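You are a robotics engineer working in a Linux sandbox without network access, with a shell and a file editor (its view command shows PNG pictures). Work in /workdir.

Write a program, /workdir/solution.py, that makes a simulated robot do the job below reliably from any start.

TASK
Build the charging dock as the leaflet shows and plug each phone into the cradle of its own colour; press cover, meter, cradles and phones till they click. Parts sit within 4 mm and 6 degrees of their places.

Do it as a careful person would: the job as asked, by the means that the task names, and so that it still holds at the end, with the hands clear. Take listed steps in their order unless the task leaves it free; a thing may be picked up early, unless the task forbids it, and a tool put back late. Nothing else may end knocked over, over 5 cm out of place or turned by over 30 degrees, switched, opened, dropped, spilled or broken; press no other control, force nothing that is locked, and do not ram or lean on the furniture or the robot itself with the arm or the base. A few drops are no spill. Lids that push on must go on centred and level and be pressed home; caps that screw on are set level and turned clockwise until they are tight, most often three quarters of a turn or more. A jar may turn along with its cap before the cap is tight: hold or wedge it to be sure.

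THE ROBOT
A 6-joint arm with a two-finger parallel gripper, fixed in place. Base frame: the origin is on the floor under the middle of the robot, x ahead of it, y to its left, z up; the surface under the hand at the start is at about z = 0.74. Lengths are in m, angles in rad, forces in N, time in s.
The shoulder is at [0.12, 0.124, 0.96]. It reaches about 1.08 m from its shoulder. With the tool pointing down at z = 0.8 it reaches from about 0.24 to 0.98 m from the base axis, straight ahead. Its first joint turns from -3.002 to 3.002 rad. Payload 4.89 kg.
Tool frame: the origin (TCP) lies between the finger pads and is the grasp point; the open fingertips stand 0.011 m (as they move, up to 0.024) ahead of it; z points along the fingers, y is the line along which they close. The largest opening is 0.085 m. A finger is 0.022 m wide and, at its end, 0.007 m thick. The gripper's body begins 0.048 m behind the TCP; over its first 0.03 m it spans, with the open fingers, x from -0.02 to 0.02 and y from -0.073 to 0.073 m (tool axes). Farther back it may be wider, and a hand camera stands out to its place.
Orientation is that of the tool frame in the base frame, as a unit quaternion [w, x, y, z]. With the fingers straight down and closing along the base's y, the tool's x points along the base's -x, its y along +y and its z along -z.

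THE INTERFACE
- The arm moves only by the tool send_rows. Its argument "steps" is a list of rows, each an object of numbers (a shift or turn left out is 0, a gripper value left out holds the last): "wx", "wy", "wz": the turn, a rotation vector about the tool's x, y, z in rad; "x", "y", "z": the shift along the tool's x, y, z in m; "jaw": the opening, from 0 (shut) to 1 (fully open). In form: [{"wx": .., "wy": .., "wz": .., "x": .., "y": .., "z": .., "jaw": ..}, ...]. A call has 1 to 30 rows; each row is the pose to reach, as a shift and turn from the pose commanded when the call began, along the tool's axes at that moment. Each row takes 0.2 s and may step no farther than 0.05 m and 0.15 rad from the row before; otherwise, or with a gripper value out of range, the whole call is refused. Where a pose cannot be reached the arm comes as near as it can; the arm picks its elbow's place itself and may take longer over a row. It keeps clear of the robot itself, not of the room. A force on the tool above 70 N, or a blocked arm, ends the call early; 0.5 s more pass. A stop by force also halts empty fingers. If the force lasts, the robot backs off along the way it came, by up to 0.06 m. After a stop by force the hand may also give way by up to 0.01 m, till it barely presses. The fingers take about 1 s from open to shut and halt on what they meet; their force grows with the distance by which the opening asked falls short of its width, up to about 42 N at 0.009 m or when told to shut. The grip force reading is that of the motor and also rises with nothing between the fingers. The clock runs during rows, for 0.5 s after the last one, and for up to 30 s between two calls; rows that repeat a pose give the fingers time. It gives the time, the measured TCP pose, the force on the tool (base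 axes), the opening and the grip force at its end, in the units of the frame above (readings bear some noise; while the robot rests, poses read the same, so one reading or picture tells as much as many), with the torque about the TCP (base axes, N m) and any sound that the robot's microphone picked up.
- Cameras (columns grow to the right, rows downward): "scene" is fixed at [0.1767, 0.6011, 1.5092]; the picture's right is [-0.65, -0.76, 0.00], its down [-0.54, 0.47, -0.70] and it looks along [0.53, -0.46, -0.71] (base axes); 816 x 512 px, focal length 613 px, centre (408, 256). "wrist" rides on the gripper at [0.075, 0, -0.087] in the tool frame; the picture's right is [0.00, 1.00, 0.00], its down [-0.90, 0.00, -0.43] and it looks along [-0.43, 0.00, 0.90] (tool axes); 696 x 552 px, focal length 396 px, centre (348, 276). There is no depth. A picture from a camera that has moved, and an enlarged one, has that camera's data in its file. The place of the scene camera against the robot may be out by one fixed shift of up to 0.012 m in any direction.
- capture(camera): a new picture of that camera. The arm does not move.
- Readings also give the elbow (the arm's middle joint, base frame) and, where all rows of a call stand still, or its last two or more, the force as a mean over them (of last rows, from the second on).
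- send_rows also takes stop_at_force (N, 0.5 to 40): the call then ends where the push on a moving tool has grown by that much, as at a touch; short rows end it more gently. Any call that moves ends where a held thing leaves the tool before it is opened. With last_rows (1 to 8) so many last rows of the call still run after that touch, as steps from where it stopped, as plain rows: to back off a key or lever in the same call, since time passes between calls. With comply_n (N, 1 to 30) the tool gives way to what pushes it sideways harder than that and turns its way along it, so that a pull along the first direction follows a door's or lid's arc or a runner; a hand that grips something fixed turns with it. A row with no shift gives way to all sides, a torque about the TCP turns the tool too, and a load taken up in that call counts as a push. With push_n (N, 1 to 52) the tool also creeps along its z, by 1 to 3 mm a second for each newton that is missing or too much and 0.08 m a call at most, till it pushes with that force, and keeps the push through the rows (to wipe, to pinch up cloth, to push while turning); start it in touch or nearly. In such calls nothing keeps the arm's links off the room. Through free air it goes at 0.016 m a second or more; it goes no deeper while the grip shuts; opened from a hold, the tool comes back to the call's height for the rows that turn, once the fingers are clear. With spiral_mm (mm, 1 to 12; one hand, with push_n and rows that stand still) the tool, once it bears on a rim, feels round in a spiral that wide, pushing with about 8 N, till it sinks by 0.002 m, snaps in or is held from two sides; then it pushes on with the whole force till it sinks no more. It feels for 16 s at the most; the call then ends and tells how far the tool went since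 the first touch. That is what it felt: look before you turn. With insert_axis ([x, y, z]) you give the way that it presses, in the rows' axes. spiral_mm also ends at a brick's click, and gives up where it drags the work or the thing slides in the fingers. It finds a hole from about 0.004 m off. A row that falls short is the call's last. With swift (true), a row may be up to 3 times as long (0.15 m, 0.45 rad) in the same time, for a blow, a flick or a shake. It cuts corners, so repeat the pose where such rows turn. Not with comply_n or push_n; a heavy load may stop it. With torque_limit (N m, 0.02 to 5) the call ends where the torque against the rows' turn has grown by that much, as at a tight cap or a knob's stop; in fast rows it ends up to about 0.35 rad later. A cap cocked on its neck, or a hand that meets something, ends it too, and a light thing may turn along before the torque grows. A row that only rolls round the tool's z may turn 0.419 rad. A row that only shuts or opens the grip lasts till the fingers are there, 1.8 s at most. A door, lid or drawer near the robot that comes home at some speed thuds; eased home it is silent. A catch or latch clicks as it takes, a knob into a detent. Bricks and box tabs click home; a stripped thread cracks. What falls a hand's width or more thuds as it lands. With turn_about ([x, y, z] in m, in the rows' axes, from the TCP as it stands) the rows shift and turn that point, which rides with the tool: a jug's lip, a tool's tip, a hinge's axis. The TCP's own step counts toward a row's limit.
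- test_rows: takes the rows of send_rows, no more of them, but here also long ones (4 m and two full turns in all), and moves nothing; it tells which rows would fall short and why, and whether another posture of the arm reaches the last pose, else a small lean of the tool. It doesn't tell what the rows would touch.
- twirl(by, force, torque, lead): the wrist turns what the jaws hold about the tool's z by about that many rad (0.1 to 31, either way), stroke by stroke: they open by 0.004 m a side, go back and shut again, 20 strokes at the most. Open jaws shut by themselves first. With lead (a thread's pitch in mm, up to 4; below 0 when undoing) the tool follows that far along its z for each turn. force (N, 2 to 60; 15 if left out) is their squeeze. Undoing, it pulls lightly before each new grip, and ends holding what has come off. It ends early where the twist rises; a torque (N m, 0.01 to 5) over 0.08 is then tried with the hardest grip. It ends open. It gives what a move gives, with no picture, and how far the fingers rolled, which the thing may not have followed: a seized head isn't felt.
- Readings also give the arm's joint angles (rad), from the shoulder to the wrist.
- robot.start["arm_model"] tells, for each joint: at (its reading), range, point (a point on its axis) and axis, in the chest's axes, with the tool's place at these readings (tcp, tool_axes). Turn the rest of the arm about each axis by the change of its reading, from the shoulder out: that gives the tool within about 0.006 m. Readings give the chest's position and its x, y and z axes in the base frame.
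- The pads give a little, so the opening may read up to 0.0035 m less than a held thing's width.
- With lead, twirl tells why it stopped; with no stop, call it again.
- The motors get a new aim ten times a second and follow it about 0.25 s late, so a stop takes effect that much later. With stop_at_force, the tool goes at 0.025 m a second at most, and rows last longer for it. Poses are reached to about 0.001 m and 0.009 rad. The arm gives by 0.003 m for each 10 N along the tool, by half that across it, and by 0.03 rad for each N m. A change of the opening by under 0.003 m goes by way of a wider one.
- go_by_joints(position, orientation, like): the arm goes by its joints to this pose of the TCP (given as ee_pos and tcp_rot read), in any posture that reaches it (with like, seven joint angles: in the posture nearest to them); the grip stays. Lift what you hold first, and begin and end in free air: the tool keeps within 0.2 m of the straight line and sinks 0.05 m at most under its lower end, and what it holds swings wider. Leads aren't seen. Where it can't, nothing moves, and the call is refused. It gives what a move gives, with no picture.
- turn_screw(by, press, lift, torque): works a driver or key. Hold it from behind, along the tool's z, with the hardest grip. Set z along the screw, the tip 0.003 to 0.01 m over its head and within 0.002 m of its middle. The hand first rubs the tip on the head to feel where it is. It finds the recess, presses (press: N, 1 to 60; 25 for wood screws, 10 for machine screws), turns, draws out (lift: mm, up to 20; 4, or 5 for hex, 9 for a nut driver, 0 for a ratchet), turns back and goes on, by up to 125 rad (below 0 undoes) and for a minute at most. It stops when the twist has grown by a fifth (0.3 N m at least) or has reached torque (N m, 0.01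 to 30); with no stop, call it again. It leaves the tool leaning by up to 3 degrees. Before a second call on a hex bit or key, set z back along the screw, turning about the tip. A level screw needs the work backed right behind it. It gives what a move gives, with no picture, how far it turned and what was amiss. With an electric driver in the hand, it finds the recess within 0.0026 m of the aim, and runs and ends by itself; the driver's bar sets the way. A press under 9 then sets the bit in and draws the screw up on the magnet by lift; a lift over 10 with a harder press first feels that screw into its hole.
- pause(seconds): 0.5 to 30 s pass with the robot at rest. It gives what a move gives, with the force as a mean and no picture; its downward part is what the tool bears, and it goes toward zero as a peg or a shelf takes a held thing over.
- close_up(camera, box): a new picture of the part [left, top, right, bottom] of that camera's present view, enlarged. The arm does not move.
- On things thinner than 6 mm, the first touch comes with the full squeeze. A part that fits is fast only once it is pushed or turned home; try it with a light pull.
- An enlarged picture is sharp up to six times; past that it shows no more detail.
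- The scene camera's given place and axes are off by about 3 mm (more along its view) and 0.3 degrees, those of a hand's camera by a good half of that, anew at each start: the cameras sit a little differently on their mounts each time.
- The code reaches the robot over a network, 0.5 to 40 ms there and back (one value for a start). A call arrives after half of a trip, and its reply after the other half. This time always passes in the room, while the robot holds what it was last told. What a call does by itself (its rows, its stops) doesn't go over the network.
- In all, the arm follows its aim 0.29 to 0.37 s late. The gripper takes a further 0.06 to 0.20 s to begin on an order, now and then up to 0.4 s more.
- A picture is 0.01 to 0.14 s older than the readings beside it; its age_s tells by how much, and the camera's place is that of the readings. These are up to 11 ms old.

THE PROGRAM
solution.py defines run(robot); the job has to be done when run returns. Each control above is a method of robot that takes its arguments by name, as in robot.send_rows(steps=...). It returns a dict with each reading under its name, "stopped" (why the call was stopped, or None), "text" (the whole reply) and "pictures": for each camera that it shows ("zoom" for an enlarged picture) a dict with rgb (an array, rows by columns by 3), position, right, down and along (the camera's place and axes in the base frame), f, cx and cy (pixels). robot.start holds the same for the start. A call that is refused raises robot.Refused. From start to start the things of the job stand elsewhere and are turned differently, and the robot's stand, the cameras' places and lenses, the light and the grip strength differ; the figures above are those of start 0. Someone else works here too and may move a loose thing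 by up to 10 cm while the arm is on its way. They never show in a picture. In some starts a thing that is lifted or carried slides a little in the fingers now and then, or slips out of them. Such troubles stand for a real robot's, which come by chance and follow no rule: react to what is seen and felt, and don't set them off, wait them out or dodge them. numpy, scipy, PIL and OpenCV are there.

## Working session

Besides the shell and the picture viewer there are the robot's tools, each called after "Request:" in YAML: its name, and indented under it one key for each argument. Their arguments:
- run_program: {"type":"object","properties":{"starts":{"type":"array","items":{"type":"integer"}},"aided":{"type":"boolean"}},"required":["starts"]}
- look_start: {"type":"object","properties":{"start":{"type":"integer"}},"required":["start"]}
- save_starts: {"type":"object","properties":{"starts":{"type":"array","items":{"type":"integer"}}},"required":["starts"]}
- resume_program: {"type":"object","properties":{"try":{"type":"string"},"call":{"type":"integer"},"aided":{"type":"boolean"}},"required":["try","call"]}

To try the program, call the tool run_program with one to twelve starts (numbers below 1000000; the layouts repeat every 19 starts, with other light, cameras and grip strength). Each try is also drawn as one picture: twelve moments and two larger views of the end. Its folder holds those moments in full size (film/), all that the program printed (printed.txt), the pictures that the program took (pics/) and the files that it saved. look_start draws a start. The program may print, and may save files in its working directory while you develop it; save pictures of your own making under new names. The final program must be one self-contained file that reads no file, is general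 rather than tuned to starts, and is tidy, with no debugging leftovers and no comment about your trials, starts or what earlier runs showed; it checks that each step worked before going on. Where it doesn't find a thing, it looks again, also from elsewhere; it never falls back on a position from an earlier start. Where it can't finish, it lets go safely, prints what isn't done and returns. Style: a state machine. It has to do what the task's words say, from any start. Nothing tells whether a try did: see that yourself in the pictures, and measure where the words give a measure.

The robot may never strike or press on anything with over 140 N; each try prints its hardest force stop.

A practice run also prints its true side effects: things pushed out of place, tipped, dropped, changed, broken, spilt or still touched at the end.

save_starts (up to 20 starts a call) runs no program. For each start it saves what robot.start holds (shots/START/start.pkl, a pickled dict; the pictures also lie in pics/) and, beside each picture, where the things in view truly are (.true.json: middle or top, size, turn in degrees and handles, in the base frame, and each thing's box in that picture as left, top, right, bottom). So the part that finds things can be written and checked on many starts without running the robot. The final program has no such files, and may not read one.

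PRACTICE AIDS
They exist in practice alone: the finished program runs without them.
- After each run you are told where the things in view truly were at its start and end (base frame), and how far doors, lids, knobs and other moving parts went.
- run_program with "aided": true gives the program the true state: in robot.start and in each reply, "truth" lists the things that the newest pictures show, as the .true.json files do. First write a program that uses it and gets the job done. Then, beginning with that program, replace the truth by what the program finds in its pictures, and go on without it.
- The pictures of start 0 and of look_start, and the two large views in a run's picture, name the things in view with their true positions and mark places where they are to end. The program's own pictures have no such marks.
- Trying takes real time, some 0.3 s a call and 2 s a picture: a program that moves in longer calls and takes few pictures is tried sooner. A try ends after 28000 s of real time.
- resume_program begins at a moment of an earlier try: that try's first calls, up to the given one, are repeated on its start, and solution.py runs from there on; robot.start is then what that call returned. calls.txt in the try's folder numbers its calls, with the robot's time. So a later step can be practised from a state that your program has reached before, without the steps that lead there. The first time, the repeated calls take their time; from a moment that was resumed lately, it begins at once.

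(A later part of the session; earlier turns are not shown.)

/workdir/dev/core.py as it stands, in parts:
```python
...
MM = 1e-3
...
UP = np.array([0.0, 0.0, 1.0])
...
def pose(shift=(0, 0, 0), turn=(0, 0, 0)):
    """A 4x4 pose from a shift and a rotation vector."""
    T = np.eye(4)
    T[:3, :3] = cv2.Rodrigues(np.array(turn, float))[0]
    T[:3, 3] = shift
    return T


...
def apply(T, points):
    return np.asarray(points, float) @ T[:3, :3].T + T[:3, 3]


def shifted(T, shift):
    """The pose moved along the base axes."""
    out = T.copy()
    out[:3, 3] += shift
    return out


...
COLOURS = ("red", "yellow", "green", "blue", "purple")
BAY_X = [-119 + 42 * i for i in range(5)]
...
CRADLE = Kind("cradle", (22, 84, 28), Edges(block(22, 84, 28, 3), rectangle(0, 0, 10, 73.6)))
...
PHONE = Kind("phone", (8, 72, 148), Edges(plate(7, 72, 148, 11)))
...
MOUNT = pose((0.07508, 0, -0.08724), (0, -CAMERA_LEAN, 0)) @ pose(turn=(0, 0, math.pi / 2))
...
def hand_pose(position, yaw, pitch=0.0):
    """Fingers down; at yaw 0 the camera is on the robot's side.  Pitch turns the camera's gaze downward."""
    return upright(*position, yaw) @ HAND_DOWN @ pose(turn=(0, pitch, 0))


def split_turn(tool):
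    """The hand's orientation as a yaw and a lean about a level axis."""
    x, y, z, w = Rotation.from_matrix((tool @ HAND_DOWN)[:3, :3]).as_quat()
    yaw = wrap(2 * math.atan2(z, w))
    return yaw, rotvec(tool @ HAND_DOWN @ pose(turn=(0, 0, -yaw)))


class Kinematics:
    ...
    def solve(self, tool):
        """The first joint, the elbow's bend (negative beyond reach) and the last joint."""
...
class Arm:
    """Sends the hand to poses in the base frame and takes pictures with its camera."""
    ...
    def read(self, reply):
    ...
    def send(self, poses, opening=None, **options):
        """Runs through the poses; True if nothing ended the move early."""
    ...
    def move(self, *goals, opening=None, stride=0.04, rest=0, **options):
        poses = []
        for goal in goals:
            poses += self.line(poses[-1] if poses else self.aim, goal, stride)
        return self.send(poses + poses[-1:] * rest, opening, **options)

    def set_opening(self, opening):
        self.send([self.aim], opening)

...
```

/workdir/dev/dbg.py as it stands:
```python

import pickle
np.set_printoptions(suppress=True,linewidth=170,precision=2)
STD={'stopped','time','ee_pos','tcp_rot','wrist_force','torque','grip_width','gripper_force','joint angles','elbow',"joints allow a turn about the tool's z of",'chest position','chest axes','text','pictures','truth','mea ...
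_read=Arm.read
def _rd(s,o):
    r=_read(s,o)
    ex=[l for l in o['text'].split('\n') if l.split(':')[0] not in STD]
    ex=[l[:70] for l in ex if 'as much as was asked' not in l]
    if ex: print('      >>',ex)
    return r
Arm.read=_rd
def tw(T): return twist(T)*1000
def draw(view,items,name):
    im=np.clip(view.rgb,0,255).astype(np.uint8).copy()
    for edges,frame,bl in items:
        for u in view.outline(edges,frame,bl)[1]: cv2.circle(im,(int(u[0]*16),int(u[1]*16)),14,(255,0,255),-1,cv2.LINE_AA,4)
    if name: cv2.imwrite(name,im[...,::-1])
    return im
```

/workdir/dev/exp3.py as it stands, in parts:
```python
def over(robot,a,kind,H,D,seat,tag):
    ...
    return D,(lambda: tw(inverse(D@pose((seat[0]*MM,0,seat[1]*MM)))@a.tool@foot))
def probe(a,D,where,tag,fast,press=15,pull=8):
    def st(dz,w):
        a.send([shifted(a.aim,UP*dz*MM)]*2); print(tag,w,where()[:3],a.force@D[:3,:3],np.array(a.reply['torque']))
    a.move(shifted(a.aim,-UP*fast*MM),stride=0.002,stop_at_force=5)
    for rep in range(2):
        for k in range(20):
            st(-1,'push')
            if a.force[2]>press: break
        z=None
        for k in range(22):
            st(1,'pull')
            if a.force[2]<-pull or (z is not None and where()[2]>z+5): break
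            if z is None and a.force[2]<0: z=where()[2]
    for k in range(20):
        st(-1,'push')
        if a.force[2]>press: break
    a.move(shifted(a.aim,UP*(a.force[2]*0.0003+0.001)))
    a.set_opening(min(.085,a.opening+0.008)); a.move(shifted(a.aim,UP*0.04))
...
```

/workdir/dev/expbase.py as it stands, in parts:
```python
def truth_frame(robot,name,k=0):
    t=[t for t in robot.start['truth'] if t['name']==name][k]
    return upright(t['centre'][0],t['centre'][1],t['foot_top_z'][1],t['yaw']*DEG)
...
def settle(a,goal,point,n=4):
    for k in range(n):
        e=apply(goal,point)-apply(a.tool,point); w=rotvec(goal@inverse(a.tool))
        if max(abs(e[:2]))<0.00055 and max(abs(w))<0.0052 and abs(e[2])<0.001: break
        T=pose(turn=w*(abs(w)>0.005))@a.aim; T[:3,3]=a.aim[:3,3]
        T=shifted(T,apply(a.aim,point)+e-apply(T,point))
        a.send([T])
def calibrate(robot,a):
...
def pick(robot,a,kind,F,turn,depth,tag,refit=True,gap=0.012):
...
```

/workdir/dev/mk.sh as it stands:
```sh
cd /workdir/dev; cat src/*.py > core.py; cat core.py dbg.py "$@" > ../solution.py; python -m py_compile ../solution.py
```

View /workdir/runs/012_start5/film.png

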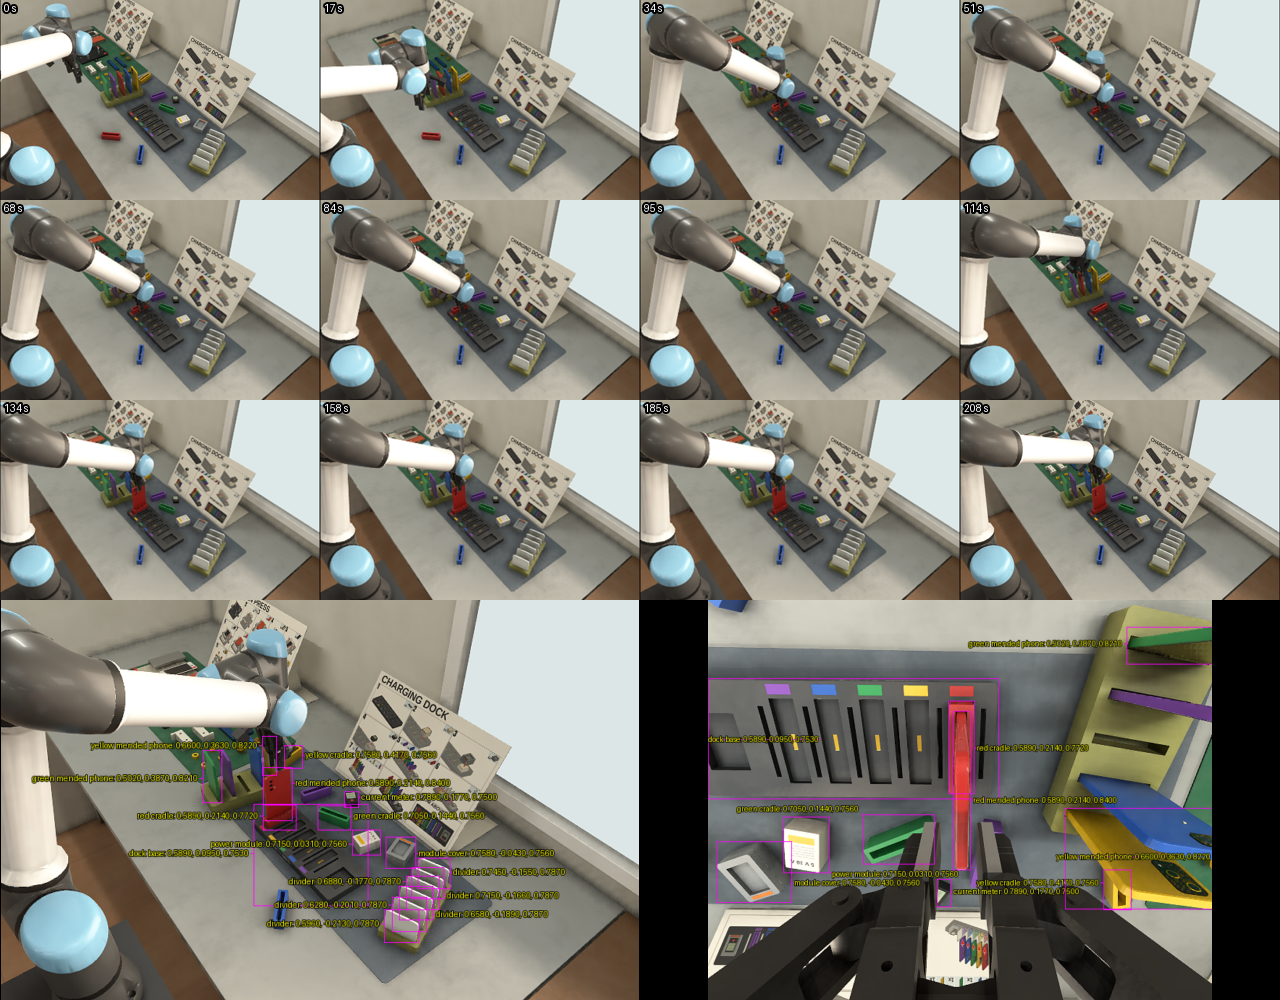

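```bash
cd /workdir/dev
python - <<'EOF'
s=open('exp3.py').read()
head=s[:s.index('def probe')]
open('exp4.py','w').write(head+'''
def tr(robot,names):
    o=robot.capture(camera='wrist')
    for t in o['truth']:
        if t['name'] in names: print('    truth',t['name'],t['centre'],t['foot_top_z'],t['yaw'])
def cradle(robot,a,D,k):
    c=COLOURS[k]
    H=pick(robot,a,CRADLE,truth_frame(robot,c+' cradle'),math.pi/2,0.016,'cradle')
    D,w=over(robot,a,CRADLE,H,D,(BAY_X[k],0),'cradle')
    for n in range(4):
        a.move(shifted(a.aim,-UP*0.012),stride=0.002,stop_at_force=6); print(c,'cradle',w()[:3],a.force@D[:3,:3])
        if 'heard' in a.reply: break
    a.set_opening(min(.085,a.opening+0.008)); a.move(shifted(a.aim,UP*0.04))
    return D
def tip(robot,a,D,k,tag,forces):
    a.set_opening(0)
    top=D@pose((BAY_X[k]*MM,0,0.150))
    G=hand_pose(top[:3,3]+UP*(0.024+0.006),split_turn(a.aim)[0]); a.move(G,stop_at_force=3); settle(a,G,[0,0,0])
    for f in forces:
        a.move(shifted(a.aim,-UP*0.014),stride=0.001,stop_at_force=f)
        print(tag,'tip',f,(a.tool[:3,3]-UP*0.024-top[:3,3])@D[:3,:3]*1000,a.force@D[:3,:3],a.reply['torque'])
        a.move(shifted(a.aim,UP*0.008))
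    a.move(shifted(a.aim,UP*0.04))
def run(robot):
    a=Arm(robot); D=calibrate(robot,a)
    for k in range(3): D=cradle(robot,a,D,k)
    for k in range(3):
        c=COLOURS[k]; names=(c+' cradle',c+' mended phone')
        H=pick(robot,a,PHONE,truth_frame(robot,c+' mended phone'),math.pi/2,0.025,'ph',False)
        a.move(shifted(a.aim,UP*0.12))
        D,w=over(robot,a,PHONE,H,D,(BAY_X[k],22),'ph')
        if k==0:
            a.move(shifted(a.aim,-UP*0.03),stride=0.002,stop_at_force=8); print(c,w()[:3],a.force@D[:3,:3],a.reply['torque'])
            a.move(shifted(a.aim,D[:3,1]*0.002)); print(c,w()[:3],a.force@D[:3,:3],a.reply['torque'])
            a.move(shifted(a.aim,-D[:3,1]*0.002)); tr(robot,names)
            a.move(shifted(a.aim,UP*0.007),stride=0.002,stop_at_force=14); print(c,'pulled',w()[:3],a.force@D[:3,:3]); tr(robot,names)
            a.move(shifted(a.aim,-UP*0.03),stride=0.002,stop_at_force=8); print(c,w()[:3],a.force@D[:3,:3],a.reply['torque'])
        else:
            a.move(shifted(a.aim,-UP*0.020),stride=0.002,stop_at_force=2); print(c,w()[:3],a.force@D[:3,:3],a.reply['torque'])
        a.set_opening(a.opening+0.012); a.move(shifted(a.aim,UP*0.04)); tr(robot,names)
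        tip(robot,a,D,k,c,(2,4,6,10,15,20) if k<2 else (12,12,20)); tr(robot,names)
''')
EOF
sh mk.sh expbase.py exp4.py
```

```text
(no output)
```

Request:
run_program:
  starts: [5,13]
  aided: true

```text
start 5: the program ran to its end; ended at 287 s after 197 calls; force stops 0; side effects: none; picture: runs/013_start5/film.png
truly, at the start (base frame, m): dock base middle [0.59, 0.095, 0.753], turned -90.0 degrees; power module middle [0.715, 0.031, 0.756], turned -101.0 degrees; divider middle [0.596, -0.213, 0.787], turned 22.0 degrees; divider middle [0.628, -0.201, 0.787], turned 22.0 degrees; divider middle [0.658, -0.189, 0.787], turned 22.0 degrees; divider middle [0.688, -0.177, 0.787], turned 22.0 degrees; divider middle [0.715, -0.166, 0.787], turned 22.0 degrees; divider middle [0.745, -0.155, 0.787], turned 22.0 degrees; module cover middle [0.758, -0.043, 0.756], turned 111.0 degrees; current meter middle [0.789, 0.177, 0.75], turned -30.0 degrees; red cradle middle [0.392, 0.157, 0.754], turned 47.0 degrees; red mended phone middle [0.581, 0.375, 0.821], turned 171.0 degrees; yellow cradle middle [0.758, 0.417, 0.756], turned -76.0 degrees; yellow mended phone middle [0.66, 0.363, 0.822], turned 171.0 degrees; green cradle middle [0.705, 0.144, 0.756], turned 24.0 degrees; green mended phone middle [0.502, 0.387, 0.821], turned 171.0 degrees
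truly, at the end (base frame, m): dock base middle [0.59, 0.095, 0.753], turned -90.0 degrees; power module middle [0.715, 0.031, 0.756], turned -101.0 degrees; divider middle [0.596, -0.213, 0.787], turned 22.0 degrees; divider middle [0.628, -0.201, 0.787], turned 22.0 degrees; divider middle [0.658, -0.189, 0.787], turned 22.0 degrees; divider middle [0.688, -0.177, 0.787], turned 22.0 degrees; divider middle [0.715, -0.166, 0.787], turned 22.0 degrees; divider middle [0.745, -0.155, 0.787], turned 22.0 degrees; module cover middle [0.758, -0.043, 0.756], turned 111.0 degrees; current meter middle [0.789, 0.177, 0.75], turned -30.0 degrees; red cradle middle [0.59, 0.214, 0.772], turned -90.0 degrees; red mended phone middle [0.59, 0.214, 0.84], turned -90.0 degrees; yellow cradle middle [0.59, 0.177, 0.773], turned -90.0 degrees; yellow mended phone middle [0.59, 0.076, 0.782], turned 90.0 degrees; green cradle middle [0.59, 0.13, 0.772], turned -90.0 degrees; green mended phone middle [0.595, 0.052, 0.786], turned -90.0 degrees
, 0.847] [0.772, 0.921] -90.0
red [ -1.64  -2.79 -15.13] [-0.3 -0.7 -2.6] [-0.06, 0.17, -0.05]
    truth red cradle [0.589, 0.214, 0.773] [0.759, 0.787] -90.0
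    truth red mended phone [0.589, 0.214, 0.841] [0.767, 0.915] -90.0
red tip 2 [-0.11  0.6   0.15] [-0.1  0.6  0.2] [0.01, 0.01, 0.02]
red tip 4 [-1.21  0.1  -0.45] [-0.4  1.3  0.3] [-0.01, -0.05, -0.05]
red tip 6 [-1.01  0.2  -0.25] [ 0.1 -0.9  0.4] [-0.01, 0.02, 0.01]
red tip 10 [-0.41 -0.   -0.35] [-1.   0.1  0.4] [-0.01, -0.04, 0.01]
red tip 15 [-0.51  0.5  -0.25] [-0.3  0.5  1.5] [-0.04, -0.02, 0.0]
red tip 20 [-0.71  0.6  -0.65] [-0.7 -1.7 11.6] [-0.04, 0.08, 0.01]
    truth red cradle [0.59, 0.214, 0.772] [0.758, 0.786] -90.0
    truth red mended phone [0.59, 0.214, 0.84] [0.766, 0.914] -90.0
ph grip 0.0086 39.7 [0.1  0.   0.55]
ph inhand change [-0.13  0.7   2.03  4.7   8.21 -1.39] sup 0.97 seen 0.50 in tool [-0.86  0.47 -1.93] 1572.0332134672833 [-1.02 -0.82 -0.  ]
yellow [ -1.46   0.61 -15.36] [ 0.9 -0.1 -0.7] [-0.09, -0.05, 0.01]
    truth yellow cradle [0.589, 0.172, 0.773] [0.758, 0.788] -90.0
    truth yellow mended phone [0.585, 0.171, 0.842] [0.766, 0.918] -90.0
yellow tip 2 [-0.54  1.13 -7.58] [-0.1 -0.3  0.4] [0.01, 0.0, -0.02]
yellow tip 4 [  0.26   0.63 -14.28] [-0.3 -1.2  0.3] [0.01, 0.03, 0.0]
yellow tip 6 [  0.16   2.33 -19.08] [-0.3  0.4 -0.6] [-0.02, 0.01, -0.03]
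yellow tip 10 [ -0.64   0.83 -25.78] [-0.1 -0.1 -0.2] [0.0, 0.01, 0.02]
yellow tip 15 [ -0.34   1.14 -31.18] [-0.1 -0.9 -0.4] [0.02, -0.03, 0.0]
yellow tip 20 [ -0.44   0.84 -37.88] [-0.  -0.4 -0.4] [0.0, 0.0, -0.02]
    truth yellow cradle [0.59, 0.177, 0.773] [0.758, 0.788] -90.0
    truth yellow mended phone [0.589, 0.093, 0.784] [0.762, 0.805] 90.0
ph grip 0.0085 40.2 [ 0.1  -0.02  0.04]
ph inhand change [ -0.77  -0.65   2.05 -12.77   3.65  -2.24] sup 0.89 seen 0.50 in tool [ 0.8   0.45 -2.65] 1572.894509110629 [14.07 -2.12  0.  ]
      >> ['heard: pop']
      >> ['heard: snap']
green [1.25 1.28 2.04] [ 0.6 -2.   1.7] [-0.06, 0.07, 0.01]
    truth green cradle [0.59, 0.13, 0.772] [0.758, 0.786] -90.0
    truth green mended phone [0.593, 0.081, 0.79] [0.77, 0.81] -90.0
green tip 12 [-0.65 -0.7  -7.49] [-0.6 -0.6 -0.5] [0.0, 0.0, 0.02]
green tip 12 [  0.75  -1.   -13.09] [ 0.6 -0.   1. ] [-0.01, -0.02, -0.03]
green tip 20 [  0.35  -0.7  -20.69] [ 0.1 -0.4 -0.6] [-0.01, 0.01, 0.0]
    truth green cradle [0.59, 0.13, 0.772] [0.758, 0.786] -90.0
    truth green mended phone [0.595, 0.052, 0.786] [0.767, 0.804] -90.0

start 13: the program ran to its end; ended at 263 s after 175 calls; force stops 0; side effects: none; picture: runs/013_start13/film.png
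truly, at the start (base frame, m): dock base middle [0.64, 0.095, 0.753], turned -90.0 degrees; power module middle [0.508, -0.016, 0.754], turned -115.0 degrees; divider middle [0.552, -0.198, 0.787], turned 14.0 degrees; divider middle [0.586, -0.19, 0.787], turned 14.0 degrees; divider middle [0.617, -0.183, 0.787], turned 14.0 degrees; divider middle [0.648, -0.175, 0.787], turned 14.0 degrees; divider middle [0.676, -0.168, 0.787], turned 14.0 degrees; divider middle [0.707, -0.161, 0.787], turned 14.0 degrees; module cover middle [0.837, -0.131, 0.756], turned -39.0 degrees; current meter middle [0.741, 0.055, 0.75], turned 87.0 degrees; red cradle middle [0.791, 0.132, 0.756], turned -123.0 degrees; red mended phone middle [0.624, 0.379, 0.821], turned 167.0 degrees; yellow cradle middle [0.742, 0.279, 0.756], turned -94.0 degrees; yellow mended phone middle [0.702, 0.362, 0.822], turned 167.0 degrees; green cradle middle [0.837, -0.008, 0.756], turned 166.0 degrees; green mended phone middle [0.546, 0.397, 0.821], turned 167.0 degrees
truly, at the end (base frame, m): dock base middle [0.64, 0.095, 0.753], turned -90.0 degrees; power module middle [0.508, -0.016, 0.754], turned -115.0 degrees; divider middle [0.552, -0.198, 0.787], turned 14.0 degrees; divider middle [0.586, -0.19, 0.787], turned 14.0 degrees; divider middle [0.617, -0.183, 0.787], turned 14.0 degrees; divider middle [0.648, -0.175, 0.787], turned 14.0 degrees; divider middle [0.676, -0.168, 0.787], turned 14.0 degrees; divider middle [0.707, -0.161, 0.787], turned 14.0 degrees; module cover middle [0.837, -0.131, 0.756], turned -39.0 degrees; current meter middle [0.741, 0.055, 0.75], turned 87.0 degrees; red cradle middle [0.639, 0.214, 0.772], turned -90.0 degrees; red mended phone middle [0.639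, 0.214, 0.84], turned -90.0 degrees; yellow cradle middle [0.639, 0.172, 0.772], turned -90.0 degrees; yellow mended phone middle [0.64, 0.167, 0.84], turned -90.0 degrees; green cradle middle [0.64, 0.13, 0.772], turned -90.0 degrees; green mended phone middle [0.64, 0.13, 0.84], turned -90.0 degrees
 -17.91] [-0.2  0.   0.8] [-0.02, -0.04, 0.0]
    truth red cradle [0.639, 0.214, 0.772] [0.758, 0.786] -90.0
    truth red mended phone [0.639, 0.214, 0.84] [0.766, 0.914] -90.0
red tip 2 [-0.06 -0.22  0.24] [-0.1 -0.4  0.7] [-0.01, 0.0, 0.03]
red tip 4 [-0.16 -0.22  0.24] [0.  0.4 0.5] [0.0, 0.03, -0.04]
red tip 6 [-0.26 -0.12  0.34] [0.3 0.5 0.8] [0.01, 0.0, 0.01]
red tip 10 [ 0.04 -0.92  0.34] [ 0.1 -0.5  0.8] [0.02, 0.01, 0.0]
red tip 15 [ 0.04 -0.62  0.04] [-0.1  -1.99 12.8 ] [0.04, 0.12, 0.01]
red tip 20 [ 0.44 -0.12  0.44] [0.9 0.7 0.3] [0.04, 0.02, -0.02]
    truth red cradle [0.639, 0.214, 0.772] [0.758, 0.786] -90.0
    truth red mended phone [0.639, 0.214, 0.84] [0.766, 0.914] -90.0
ph grip 0.0084 21.8 [-0.08  0.08  0.16]
ph inhand change [-0.01  0.93  1.67 10.07  2.09  2.81] sup 0.97 seen 0.50 in tool [-0.94  0.42 -2.07] 1569.5030412819513 [-7.26 -1.76 -0.  ]
yellow [ -0.09   1.28 -13.33] [ 0.6 -0.1 -1.2] [-0.04, -0.06, -0.01]
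    truth yellow cradle [0.639, 0.172, 0.772] [0.758, 0.786] -90.0
    truth yellow mended phone [0.642, 0.168, 0.841] [0.766, 0.917] -90.0
yellow tip 2 [-1.22 -0.47 -3.7 ] [-0.2 -0.3  0.9] [0.02, -0.03, -0.01]
yellow tip 4 [-1.12 -0.47 -3.9 ] [-0.2 -0.2  1.2] [-0.02, -0.01, -0.02]
yellow tip 6 [-0.42 -0.58 -3.9 ] [0.  0.  0.7] [0.0, 0.04, 0.0]
      >> ['heard: snap']
yellow tip 10 [-1.52 -0.57 -4.6 ] [-1.1 -0.6  1.8] [0.02, 0.02, -0.01]
      >> ['heard: pop']
      >> ['heard: snap']
yellow tip 15 [-1.63 -1.27 -4.8 ] [-1.59 -3.29 14.3 ] [-0.04, 0.12, -0.05]
yellow tip 20 [-2.53 -1.07 -4.8 ] [-3.41 -2.19  0.01] [0.09, 0.06, -0.01]
      >> ['heard: pop']
    truth yellow cradle [0.639, 0.172, 0.772] [0.758, 0.786] -90.0
    truth yellow mended phone [0.64, 0.168, 0.84] [0.766, 0.914] -90.0
ph grip 0.0082 21.9 [0.23 0.06 0.2 ]
ph inhand change [ -0.14   0.66   2.02 -12.02   4.12  -0.68] sup 0.95 seen 0.50 in tool [-0.41  0.38 -2.72] 1570.1821526824524 [16.39 -5.04  0.  ]
green [-0.38 -0.06 -6.51] [ 0.3 -0.5 -1.3] [0.06, 0.12, -0.04]
    truth green cradle [0.64, 0.13, 0.772] [0.758, 0.786] -90.0
    truth green mended phone [0.637, 0.13, 0.841] [0.766, 0.917] -90.0
      >> ['heard: snap']
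green tip 12 [1.23 0.44 0.56] [-0.5  0.6  1.4] [-0.04, 0.02, 0.0]
green tip 12 [1.13 0.44 0.76] [-0.3 -0.6  1.5] [0.02, -0.01, -0.01]
green tip 20 [0.83 0.44 0.46] [ 0.21 -1.   12.8 ] [0.02, 0.14, 0.02]
    truth green cradle [0.64, 0.13, 0.772] [0.758, 0.786] -90.0
    truth green mended phone [0.64, 0.13, 0.84] [0.766, 0.914] -90.0
```

```bash
cd /workdir/runs && for d in 013* 014*; do echo == $d; grep -v "inhand\|^    \[" $d/printed.txt | cut -c1-130; done
```

```text
== 013_start13
calib [ 0.49 -0.44 -1.87  0.97  2.7  -1.81] 0.9913643002510071 0.9817708333333334 [  639.98    94.97   763.56    -0.24    -1.39 -1
cradle fit [ 0.07  0.68 -0.57 -0.88 -0.68  1.85] 1.0 0.6917808219178082
cradle grip 0.0223 21.5 [-0.13 -0.05  0.19]
      >> ['heard: snap']
red cradle [ 0.16  0.18 -3.53] [-2.2 -1.2 -2.3]
cradle fit [-0.19 -0.18 -0.77  0.93  0.16  1.13] 0.9900990128517151 0.6917808219178082
cradle grip 0.0222 21.6 [-0.12  0.01 -0.02]
      >> ['heard: snap']
yellow cradle [-0.21  0.07 -5.95] [ 2.89 -2.41 -1.4 ]
cradle fit [ 0.05  0.42 -1.12  5.98  1.28  7.76] 1.0 0.6917808219178082
cradle grip 0.0221 22.5 [-0.24  0.06  0.16]
      >> ['heard: snap']
green cradle [-0.01  0.02 -6.2 ] [-0.9  0.   1. ]
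ph grip 0.0087 21.6 [-0.01  0.22 -0.05]
      >> ['heard: snap']
red [ -0.46  -0.85 -17.71] [ 1.4   0.79 -2.5 ] [-0.02, -0.01, 0.02]
      >> ['heard: pop']
red [ -1.16  -0.71 -17.7 ] [ 0.49 -1.5  -2.1 ] [-0.05, 0.18, 0.0]
    truth red cradle [0.639, 0.214, 0.773] [0.759, 0.787] -90.0
    truth red mended phone [0.639, 0.214, 0.841] [0.767, 0.915] -90.0
red pulled [ -0.35  -1.63 -10.81] [-0.3  0.3 -2.4]
    truth red cradle [0.639, 0.214, 0.779] [0.765, 0.793] -90.0
    truth red mended phone [0.639, 0.214, 0.847] [0.773, 0.921] -90.0
red [ -0.96  -0.84 -17.91] [-0.2  0.   0.8] [-0.02, -0.04, 0.0]
    truth red cradle [0.639, 0.214, 0.772] [0.758, 0.786] -90.0
    truth red mended phone [0.639, 0.214, 0.84] [0.766, 0.914] -90.0
red tip 2 [-0.06 -0.22  0.24] [-0.1 -0.4  0.7] [-0.01, 0.0, 0.03]
red tip 4 [-0.16 -0.22  0.24] [0.  0.4 0.5] [0.0, 0.03, -0.04]
red tip 6 [-0.26 -0.12  0.34] [0.3 0.5 0.8] [0.01, 0.0, 0.01]
red tip 10 [ 0.04 -0.92  0.34] [ 0.1 -0.5  0.8] [0.02, 0.01, 0.0]
red tip 15 [ 0.04 -0.62  0.04] [-0.1  -1.99 12.8 ] [0.04, 0.12, 0.01]
red tip 20 [ 0.44 -0.12  0.44] [0.9 0.7 0.3] [0.04, 0.02, -0.02]
    truth red cradle [0.639, 0.214, 0.772] [0.758, 0.786] -90.0
    truth red mended phone [0.639, 0.214, 0.84] [0.766, 0.914] -90.0
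ph grip 0.0084 21.8 [-0.08  0.08  0.16]
yellow [ -0.09   1.28 -13.33] [ 0.6 -0.1 -1.2] [-0.04, -0.06, -0.01]
    truth yellow cradle [0.639, 0.172, 0.772] [0.758, 0.786] -90.0
    truth yellow mended phone [0.642, 0.168, 0.841] [0.766, 0.917] -90.0
yellow tip 2 [-1.22 -0.47 -3.7 ] [-0.2 -0.3  0.9] [0.02, -0.03, -0.01]
yellow tip 4 [-1.12 -0.47 -3.9 ] [-0.2 -0.2  1.2] [-0.02, -0.01, -0.02]
yellow tip 6 [-0.42 -0.58 -3.9 ] [0.  0.  0.7] [0.0, 0.04, 0.0]
      >> ['heard: snap']
yellow tip 10 [-1.52 -0.57 -4.6 ] [-1.1 -0.6  1.8] [0.02, 0.02, -0.01]
      >> ['heard: pop']
      >> ['heard: snap']
yellow tip 15 [-1.63 -1.27 -4.8 ] [-1.59 -3.29 14.3 ] [-0.04, 0.12, -0.05]
yellow tip 20 [-2.53 -1.07 -4.8 ] [-3.41 -2.19  0.01] [0.09, 0.06, -0.01]
      >> ['heard: pop']
    truth yellow cradle [0.639, 0.172, 0.772] [0.758, 0.786] -90.0
    truth yellow mended phone [0.64, 0.168, 0.84] [0.766, 0.914] -90.0
ph grip 0.0082 21.9 [0.23 0.06 0.2 ]
green [-0.38 -0.06 -6.51] [ 0.3 -0.5 -1.3] [0.06, 0.12, -0.04]
    truth green cradle [0.64, 0.13, 0.772] [0.758, 0.786] -90.0
    truth green mended phone [0.637, 0.13, 0.841] [0.766, 0.917] -90.0
      >> ['heard: snap']
green tip 12 [1.23 0.44 0.56] [-0.5  0.6  1.4] [-0.04, 0.02, 0.0]
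green tip 12 [1.13 0.44 0.76] [-0.3 -0.6  1.5] [0.02, -0.01, -0.01]
green tip 20 [0.83 0.44 0.46] [ 0.21 -1.   12.8 ] [0.02, 0.14, 0.02]
    truth green cradle [0.64, 0.13, 0.772] [0.758, 0.786] -90.0
    truth green mended phone [0.64, 0.13, 0.84] [0.766, 0.914] -90.0
== 013_start5
calib [ 0.8   1.54 -2.47  0.54 -0.13 -1.88] 0.9912872314453125 0.9796875 [  590.22    94.74   764.12     0.61    -1.31 -1570.11]
cradle fit [-0.17  0.3  -0.39 -7.45 -2.33 -1.4 ] 0.9009901285171509 0.6917808219178082
cradle grip 0.022 40.0 [-0.06 -0.11  0.49]
      >> ['heard: snap']
red cradle [-0.11 -0.29 -5.96] [ 2.    0.79 -8.8 ]
cradle fit [ 0.34  0.34 -0.14  0.54  1.81 -4.63] 0.9603960514068604 0.6917808219178082
cradle grip 0.0218 40.3 [ 1.11 -0.12  0.11]
yellow cradle [ 1.49  2.1  -1.1 ] [-1.  -1.6  0.3]
yellow cradle [ 1.59  2.1  -1.1 ] [-1.51 -3.5   1.6 ]
yellow cradle [ 1.67  2.07 -1.2 ] [-0.7 -0.6  1.5]
yellow cradle [ 1.77  2.07 -1.2 ] [-0.  -1.3  1.2]
cradle fit [ 0.68  0.22 -0.54  4.59 -0.24  7.25] 0.9900990128517151 0.6917808219178082
cradle grip 0.0221 40.2 [-0.14 -0.25  0.2 ]
green cradle [-0.6   0.48 -2.28] [-0.5 -0.4  1.2]
green cradle [-0.5   0.59 -2.47] [ 0.5  0.1 -0. ]
green cradle [-0.4   0.52 -3.07] [ 0.3 -1.2 -0.1]
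      >> ['heard: snap']
green cradle [-0.1   0.12 -6.27] [ 3.1  -1.51 -2.2 ]
ph grip 0.0084 39.4 [-0.02 -0.03  0.21]
      >> ['heard: snap']
red [ -0.54  -2.98 -18.42] [-0.9  0.2 -2.1] [0.0, 0.17, 0.02]
      >> ['heard: pop']
red [ -0.33  -2.76 -17.61] [-0.41 -3.9   1.1 ] [0.07, 0.56, -0.01]
    truth red cradle [0.59, 0.214, 0.773] [0.759, 0.787] -90.0
    truth red mended phone [0.59, 0.214, 0.841] [0.767, 0.915] -90.0
red pulled [ -0.74  -1.53 -11.54] [ 0.4 -0.3 -2.1]
    truth red cradle [0.591, 0.214, 0.779] [0.764, 0.793] -90.0
    truth red mended phone [0.59, 0.214, 0.847] [0.772, 0.921] -90.0
red [ -1.64  -2.79 -15.13] [-0.3 -0.7 -2.6] [-0.06, 0.17, -0.05]
    truth red cradle [0.589, 0.214, 0.773] [0.759, 0.787] -90.0
    truth red mended phone [0.589, 0.214, 0.841] [0.767, 0.915] -90.0
red tip 2 [-0.11  0.6   0.15] [-0.1  0.6  0.2] [0.01, 0.01, 0.02]
red tip 4 [-1.21  0.1  -0.45] [-0.4  1.3  0.3] [-0.01, -0.05, -0.05]
red tip 6 [-1.01  0.2  -0.25] [ 0.1 -0.9  0.4] [-0.01, 0.02, 0.01]
red tip 10 [-0.41 -0.   -0.35] [-1.   0.1  0.4] [-0.01, -0.04, 0.01]
red tip 15 [-0.51  0.5  -0.25] [-0.3  0.5  1.5] [-0.04, -0.02, 0.0]
red tip 20 [-0.71  0.6  -0.65] [-0.7 -1.7 11.6] [-0.04, 0.08, 0.01]
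    truth red cradle [0.59, 0.214, 0.772] [0.758, 0.786] -90.0
    truth red mended phone [0.59, 0.214, 0.84] [0.766, 0.914] -90.0
ph grip 0.0086 39.7 [0.1  0.   0.55]
yellow [ -1.46   0.61 -15.36] [ 0.9 -0.1 -0.7] [-0.09, -0.05, 0.01]
    truth yellow cradle [0.589, 0.172, 0.773] [0.758, 0.788] -90.0
    truth yellow mended phone [0.585, 0.171, 0.842] [0.766, 0.918] -90.0
yellow tip 2 [-0.54  1.13 -7.58] [-0.1 -0.3  0.4] [0.01, 0.0, -0.02]
yellow tip 4 [  0.26   0.63 -14.28] [-0.3 -1.2  0.3] [0.01, 0.03, 0.0]
yellow tip 6 [  0.16   2.33 -19.08] [-0.3  0.4 -0.6] [-0.02, 0.01, -0.03]
yellow tip 10 [ -0.64   0.83 -25.78] [-0.1 -0.1 -0.2] [0.0, 0.01, 0.02]
yellow tip 15 [ -0.34   1.14 -31.18] [-0.1 -0.9 -0.4] [0.02, -0.03, 0.0]
yellow tip 20 [ -0.44   0.84 -37.88] [-0.  -0.4 -0.4] [0.0, 0.0, -0.02]
    truth yellow cradle [0.59, 0.177, 0.773] [0.758, 0.788] -90.0
    truth yellow mended phone [0.589, 0.093, 0.784] [0.762, 0.805] 90.0
ph grip 0.0085 40.2 [ 0.1  -0.02  0.04]
      >> ['heard: pop']
      >> ['heard: snap']
green [1.25 1.28 2.04] [ 0.6 -2.   1.7] [-0.06, 0.07, 0.01]
    truth green cradle [0.59, 0.13, 0.772] [0.758, 0.786] -90.0
    truth green mended phone [0.593, 0.081, 0.79] [0.77, 0.81] -90.0
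green tip 12 [-0.65 -0.7  -7.49] [-0.6 -0.6 -0.5] [0.0, 0.0, 0.02]
green tip 12 [  0.75  -1.   -13.09] [ 0.6 -0.   1. ] [-0.01, -0.02, -0.03]
green tip 20 [  0.35  -0.7  -20.69] [ 0.1 -0.4 -0.6] [-0.01, 0.01, 0.0]
    truth green cradle [0.59, 0.13, 0.772] [0.758, 0.786] -90.0
    truth green mended phone [0.595, 0.052, 0.786] [0.767, 0.804] -90.0
== 014*
grep: 014*/printed.txt: No such file or directory
```

```bash
cd /workdir/dev
grep -n "capture" ../runs/013_start13/calls.txt | tr '\n' ';'
cat > exp5.py <<'EOF'
def tr(robot,names):
    o=robot.capture(camera='wrist')
    for t in o['truth']:
        if t['name'] in names: print('    truth',t['name'],t['centre'],t['foot_top_z'],t['yaw'])
    return o
def run(robot):
    a=Arm(robot); names=('red cradle','red mended phone')
    robot.start['truth']=tr(robot,names)['truth']; D=truth_frame(robot,'dock base'); D[:3,3]=(0.6395,0.095,0.7636)
    top=D@pose((BAY_X[0]*MM,0,0.150)); yaw=split_turn(a.aim)[0]
    G=hand_pose(top[:3,3]+UP*(0.024+0.002),yaw); a.move(G,stop_at_force=3)
    for f in (15,30,45):
        a.send([a.aim]*10,push_n=f); a.aim=a.tool; print('push',f,(a.tool[:3,3]-UP*0.024-top[:3,3])*1000,a.force,a.reply['torque'])
    a.move(shifted(a.aim,UP*0.06)); tr(robot,names)
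    # ledge on the robot's side
    led=apply(D,(BAY_X[0]*MM,-0.040,0.022))
    T=hand_pose((0,0,0),0,0)@pose(turn=(0,-0.7,0))
    if T[0,2]<0: T=hand_pose((0,0,0),0,0)@pose(turn=(0,0.7,0))
    T=pose(turn=(0,0.0,0))@T
    print('z',T[:3,2])
    lowest=min([apply(T,(s*0.011,0,0.024)) for s in (1,-1)],key=lambda p:p[2]); high=max([apply(T,(s*0.011,0,0.024)) for s in (1,-1)],key=lambda p:p[2])
    print(lowest,high)
    # roll by 90 deg so that the thin side leads
    T=T@pose(turn=(0,0,math.pi/2))
    tips=[apply(T,(0,s*0.007,0.024)) for s in (1,-1)]; print(tips)
    p=max(tips,key=lambda p:p[0])
    G=shifted(T,led+(0.002,0,0)-p)
    a.move(shifted(a.aim,[-0.12,0,0]),shifted(G,[-0.05,0,0.08]),shifted(G,[0,0,0.012]),stop_at_force=5)
    o=robot.capture(camera='scene'); cv2.imwrite('side.png',o['pictures']['scene']['rgb'][...,::-1])
    for f in (5,10,20):
        a.move(shifted(a.aim,-UP*0.03),stride=0.001,stop_at_force=f); print('ledge',f,(a.tool[:3,3]-G[:3,3])*1000,a.force,a.reply['torque'])
    a.move(shifted(a.aim,[-0.02,0,0.03])); tr(robot,names)
EOF
sh mk.sh expbase.py exp5.py
```

```text
23:23 35.7 s capture;42:42 59.3 s capture;59:59 85.7 s capture;77:77 113.2 s capture;83:83 120.2 s capture;85:85 121.8 s capture;89:89 126.2 s capture;107:107 155.9 s capture;120:120 177.6 s capture;126:126 184.9 s capture;145:145 216.8 s capture;156:156 236.5 s capture;162:162 242.8 s capture;175:175 262.8 s capture;
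```

Request:
resume_program:
  try: "013_start13"
  call: 107
  aided: true

```text
start 13: the program ran to its end; ended at 190 s after 14 calls; force stops 0; side effects: none; picture: runs/014_start13/film.png
truly, at the start (base frame, m): dock base middle [0.64, 0.095, 0.753], turned -90.0 degrees; power module middle [0.508, -0.016, 0.754], turned -115.0 degrees; divider middle [0.552, -0.198, 0.787], turned 14.0 degrees; divider middle [0.586, -0.19, 0.787], turned 14.0 degrees; divider middle [0.617, -0.183, 0.787], turned 14.0 degrees; divider middle [0.648, -0.175, 0.787], turned 14.0 degrees; divider middle [0.676, -0.168, 0.787], turned 14.0 degrees; divider middle [0.707, -0.161, 0.787], turned 14.0 degrees; module cover middle [0.837, -0.131, 0.756], turned -39.0 degrees; current meter middle [0.741, 0.055, 0.75], turned 87.0 degrees; red cradle middle [0.791, 0.132, 0.756], turned -123.0 degrees; red mended phone middle [0.624, 0.379, 0.821], turned 167.0 degrees; yellow cradle middle [0.742, 0.279, 0.756], turned -94.0 degrees; yellow mended phone middle [0.702, 0.362, 0.822], turned 167.0 degrees; green cradle middle [0.837, -0.008, 0.756], turned 166.0 degrees; green mended phone middle [0.546, 0.397, 0.821], turned 167.0 degrees
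truly, at the end (base frame, m): dock base middle [0.64, 0.095, 0.753], turned -90.0 degrees; power module middle [0.508, -0.016, 0.754], turned -115.0 degrees; divider middle [0.552, -0.198, 0.787], turned 14.0 degrees; divider middle [0.586, -0.19, 0.787], turned 14.0 degrees; divider middle [0.617, -0.183, 0.787], turned 14.0 degrees; divider middle [0.648, -0.175, 0.787], turned 14.0 degrees; divider middle [0.676, -0.168, 0.787], turned 14.0 degrees; divider middle [0.707, -0.161, 0.787], turned 14.0 degrees; module cover middle [0.837, -0.131, 0.756], turned -39.0 degrees; current meter middle [0.741, 0.055, 0.75], turned 87.0 degrees; red cradle middle [0.64, 0.214, 0.772], turned -90.0 degrees; red mended phone middle [0.64, 0.214, 0.84], turned -89.0 degrees; yellow cradle middle [0.64, 0.172, 0.773], turned -90.0 degrees; yellow mended phone middle [0.702, 0.362, 0.822], turned 167.0 degrees; green cradle middle [0.64, 0.13, 0.772], turned -90.0 degrees; green mended phone middle [0.546, 0.397, 0.821], turned 167.0 degrees
      >> ['taken']
    truth red cradle [0.64, 0.214, 0.772] [0.758, 0.786] -90.0
    truth red mended phone [0.64, 0.214, 0.84] [0.766, 0.914] -89.0
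push 15 [0.2 0.1 0.4] [-2.   -0.07 14.09] [0.04, 0.14, -0.02]
push 30 [0.3 0.2 0.3] [-3.44  0.13 28.51] [0.06, 0.25, 0.01]
push 45 [0.5 0.3 0.2] [-5.37  0.08 43.41] [0.1, 0.38, 0.06]
    truth red cradle [0.64, 0.215, 0.772] [0.758, 0.786] -90.0
    truth red mended phone [0.64, 0.215, 0.84] [0.766, 0.914] -89.0
z [ 0.64  0.   -0.76]
[ 0.01  0.   -0.03] [ 0.02  0.   -0.01]
[array([ 0.02,  0.  , -0.01]), array([ 0.01, -0.  , -0.02])]
      >> ['heard: snap']
ledge 5 [ -2.48  -1.4  -11.65] [-2.8 -0.8  0. ] [0.0, 0.04, -0.03]
ledge 10 [ -2.78  -1.4  -14.35] [-3.5 -2.   1.9] [0.03, 0.0, -0.02]
ledge 20 [ -2.78  -1.3  -14.45] [-3.1 -1.1  0.8] [0.02, 0.06, 0.04]
    truth red cradle [0.64, 0.214, 0.772] [0.758, 0.786] -90.0
    truth red mended phone [0.64, 0.214, 0.84] [0.766, 0.914] -89.0
```

```bash
cd /workdir/runs && ls; cut -c1-150 014*/printed.txt
```

```text
002_start0
003_start0
004_start0
005_start0
006_start17
007_start17
008_start17
009_start13
010_start5
011_start5
012_start5
013_start13
013_start5
014_start13
      >> ['taken']
    truth red cradle [0.64, 0.214, 0.772] [0.758, 0.786] -90.0
    truth red mended phone [0.64, 0.214, 0.84] [0.766, 0.914] -89.0
push 15 [0.2 0.1 0.4] [-2.   -0.07 14.09] [0.04, 0.14, -0.02]
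push 30 [0.3 0.2 0.3] [-3.44  0.13 28.51] [0.06, 0.25, 0.01]
push 45 [0.5 0.3 0.2] [-5.37  0.08 43.41] [0.1, 0.38, 0.06]
    truth red cradle [0.64, 0.215, 0.772] [0.758, 0.786] -90.0
    truth red mended phone [0.64, 0.215, 0.84] [0.766, 0.914] -89.0
z [ 0.64  0.   -0.76]
[ 0.01  0.   -0.03] [ 0.02  0.   -0.01]
[array([ 0.02,  0.  , -0.01]), array([ 0.01, -0.  , -0.02])]
      >> ['heard: snap']
ledge 5 [ -2.48  -1.4  -11.65] [-2.8 -0.8  0. ] [0.0, 0.04, -0.03]
ledge 10 [ -2.78  -1.4  -14.35] [-3.5 -2.   1.9] [0.03, 0.0, -0.02]
ledge 20 [ -2.78  -1.3  -14.45] [-3.1 -1.1  0.8] [0.02, 0.06, 0.04]
    truth red cradle [0.64, 0.214, 0.772] [0.758, 0.786] -90.0
    truth red mended phone [0.64, 0.214, 0.84] [0.766, 0.914] -89.0
```

```bash
cd /workdir/dev
python - <<'EOF'
import json,glob,pickle,numpy as np
for s in range(19):
    T={}
    for f in glob.glob(f'../shots/{s}/pics/*.true.json')+glob.glob(f'../shots/{s}/*.true.json'):
        d=json.load(open(f))
        for t in (d if isinstance(d,list) else d.get('things',d)): T[(t['name'],tuple(t['centre']))]=t
    st=pickle.load(open(f'../shots/{s}/start.pkl','rb'))
    o=f"{s:2d} ee {np.round(st['ee_pos'],2)} "
    for n,ab in (('dock base','D'),('green mended phone','gP'),('yellow mended phone','yP'),('divider','dv'),('power module','M'),('module cover','C'),('current meter','m'),('red cradle','r'),('yellow cradle','y'),('green cradle','g')):
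        for (k,c),t in T.items():
            if k==n: o+=f"{ab}({c[0]:.2f},{c[1]:.2f}"+(f",{t['yaw']:.0f}" if ab in('D','gP','dv') else '')+") "; break
    print(o)
EOF
cat > exp6.py <<'EOF'
def run(robot):
    a=Arm(robot); out=[]
    print(a.tool[:3,3])
    def snap(tag,box=None):
        o=robot.capture(camera='wrist') if box is None else robot.close_up(camera='wrist',box=box)
        p=o['pictures']['wrist' if box is None else 'zoom']
        out.append(dict(tag=tag,pic=p,tool=a.tool.copy(),opening=a.opening,truth=o.get('truth')))
    for y in (0.0,-0.45,0.42):
        for x in (0.52,):
            c=hand_pose((0,0,0),0,0.22); T=shifted(c,np.array([x-0.03,y,1.32])-(c@MOUNT)[:3,3])
            print(y,a.kinematics.solve(T),a.move(T,rest=1,opening=0.085))
            snap((x,y))
    o=robot.capture(camera='scene'); out.append(dict(tag='scene',pic=o['pictures']['scene'],truth=o.get('truth')))
    pickle.dump(out,open('survey.pkl','wb'))
EOF
sh mk.sh exp6.py
```

```text
 0 ee [ 0.55 -0.09  1.08] D(0.57,0.25,174) gP(0.68,0.49,179) yP(0.84,0.49) dv(0.64,-0.10,-21) M(0.80,0.12) C(0.68,0.08) m(0.80,0.00) r(0.54,0.10) y(0.80,0.40) g(0.88,-0.01) 
 1 ee [0.54 0.14 1.05] D(0.64,0.20,-90) gP(0.54,0.50,178) yP(0.70,0.50) dv(0.56,-0.12,4) M(0.78,0.12) C(0.58,-0.02) m(0.65,-0.00) r(0.82,0.33) y(0.51,0.40) g(0.42,0.18) 
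 2 ee [0.33 0.43 1.03] D(0.46,0.20,5) gP(0.49,0.62,165) yP(0.65,0.58) dv(0.45,-0.07,35) M(0.72,-0.09) C(0.72,0.15) m(0.63,0.31) r(0.72,0.30) y(0.52,0.38) g(0.83,0.05) 
 3 ee [0.57 0.01 1.06] D(0.66,-0.35,-91) gP(0.60,-0.12,177) yP(0.76,-0.13) dv(0.52,-0.72,9) M(0.82,-0.43) C(0.50,-0.47) m(0.71,-0.57) r(0.52,-0.25) y(0.51,-0.09) g(0.60,-0.58) 
 4 ee [ 0.44 -0.17  0.99] D(0.65,0.27,13) gP(0.61,0.46,175) yP(0.77,0.44) dv(0.55,-0.09,19) M(0.90,0.51) C(0.86,0.06) m(0.70,0.10) r(0.91,0.19) y(0.86,0.60) g(0.88,-0.07) 
 5 ee [0.35 0.33 1.02] D(0.59,0.10,-90) gP(0.50,0.39,171) yP(0.66,0.36) dv(0.60,-0.21,22) M(0.71,0.03) C(0.76,-0.04) m(0.79,0.18) r(0.39,0.16) y(0.76,0.42) g(0.70,0.14) 
 6 ee [0.51 0.07 1.09] D(0.69,0.20,-90) gP(0.56,0.44,-179) yP(0.72,0.44) dv(0.64,-0.04,-16) M(0.53,0.16) C(0.89,-0.10) m(0.82,-0.22) r(0.87,0.08) y(0.87,0.29) g(0.53,0.25) 
 7 ee [ 0.44 -0.05  1.  ] D(0.63,0.13,66) gP(0.56,0.47,167) yP(0.71,0.44) dv(0.65,-0.14,-3) M(0.82,0.18) C(0.83,0.08) m(0.43,-0.01) r(0.81,0.26) y(0.79,0.39) g(0.70,0.34) 
 8 ee [0.54 0.14 1.06] D(0.59,0.07,-108) gP(0.56,0.41,-165) yP(0.71,0.45) dv(0.61,-0.16,-18) M(0.58,0.29) C(0.79,-0.05) m(0.87,-0.14) r(0.83,0.19) y(0.83,0.29) g(0.83,0.15) 
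 9 ee [0.4  0.22 1.01] D(0.43,0.28,0) gP(0.46,0.42,179) yP(0.62,0.42) dv(0.51,-0.05,-29) M(0.38,0.18) C(0.70,0.14) m(0.39,-0.04) r(0.48,0.11) y(0.70,0.49) g(0.56,0.07) 
10 ee [ 0.5  -0.15  1.04] D(0.54,0.24,-90) gP(0.49,0.51,170) yP(0.65,0.48) dv(0.42,-0.07,4) M(0.73,0.14) C(0.65,0.25) m(0.73,0.01) r(0.68,0.35) y(0.35,0.32) g(0.40,0.22) 
11 ee [0.41 0.31 1.08] D(0.57,0.18,82) gP(0.55,0.43,-177) yP(0.70,0.44) dv(0.48,-0.15,16) M(0.82,0.01) C(0.73,-0.04) m(0.56,-0.28) r(0.80,0.21) y(0.69,0.16) g(0.82,0.11) 
12 ee [0.46 0.21 1.06] D(0.50,0.17,66) gP(0.60,0.46,180) yP(0.76,0.46) dv(0.51,-0.10,8) M(0.82,0.02) C(0.77,-0.20) m(0.81,0.14) r(0.69,0.24) y(0.48,0.44) g(0.81,0.25) 
13 ee [ 0.47 -0.11  1.07] D(0.64,0.10,-90) gP(0.55,0.40,167) yP(0.70,0.36) dv(0.55,-0.20,14) M(0.51,-0.02) C(0.84,-0.13) m(0.74,0.06) r(0.79,0.13) y(0.74,0.28) g(0.84,-0.01) 
14 ee [0.54 0.32 1.06] D(0.64,0.20,-90) gP(0.54,0.52,163) yP(0.69,0.47) dv(0.51,-0.13,-1) M(0.48,0.20) C(0.76,-0.00) m(0.50,0.10) r(0.80,0.20) y(0.82,0.12) g(0.56,0.39) 
15 ee [0.55 0.12 1.  ] D(0.59,0.10,-90) gP(0.56,0.37,-178) yP(0.72,0.37) dv(0.41,-0.23,2) M(0.75,0.04) C(0.73,-0.07) m(0.46,0.11) r(0.68,0.13) y(0.72,0.25) g(0.39,0.09) 
16 ee [0.38 0.25 0.99] D(0.63,0.03,-167) gP(0.61,0.44,-171) yP(0.77,0.47) dv(0.56,-0.17,-13) M(0.65,0.32) C(0.84,-0.24) m(0.88,-0.15) r(0.88,0.21) y(0.84,0.31) g(0.85,0.10) 
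17 ee [0.63 0.12 1.  ] D(0.45,0.06,178) gP(0.55,0.50,179) yP(0.71,0.49) dv(0.51,-0.11,-12) M(0.64,0.01) C(0.72,0.04) m(0.74,-0.04) r(0.52,0.38) y(0.75,0.37) g(0.66,0.19) 
18 ee [0.4  0.25 1.  ] D(0.54,0.20,-90) gP(0.50,0.49,-174) yP(0.66,0.51) dv(0.46,-0.03,2) M(0.71,0.06) C(0.63,-0.18) m(0.72,-0.10) r(0.72,0.26) y(0.36,0.39) g(0.72,0.18) 
```

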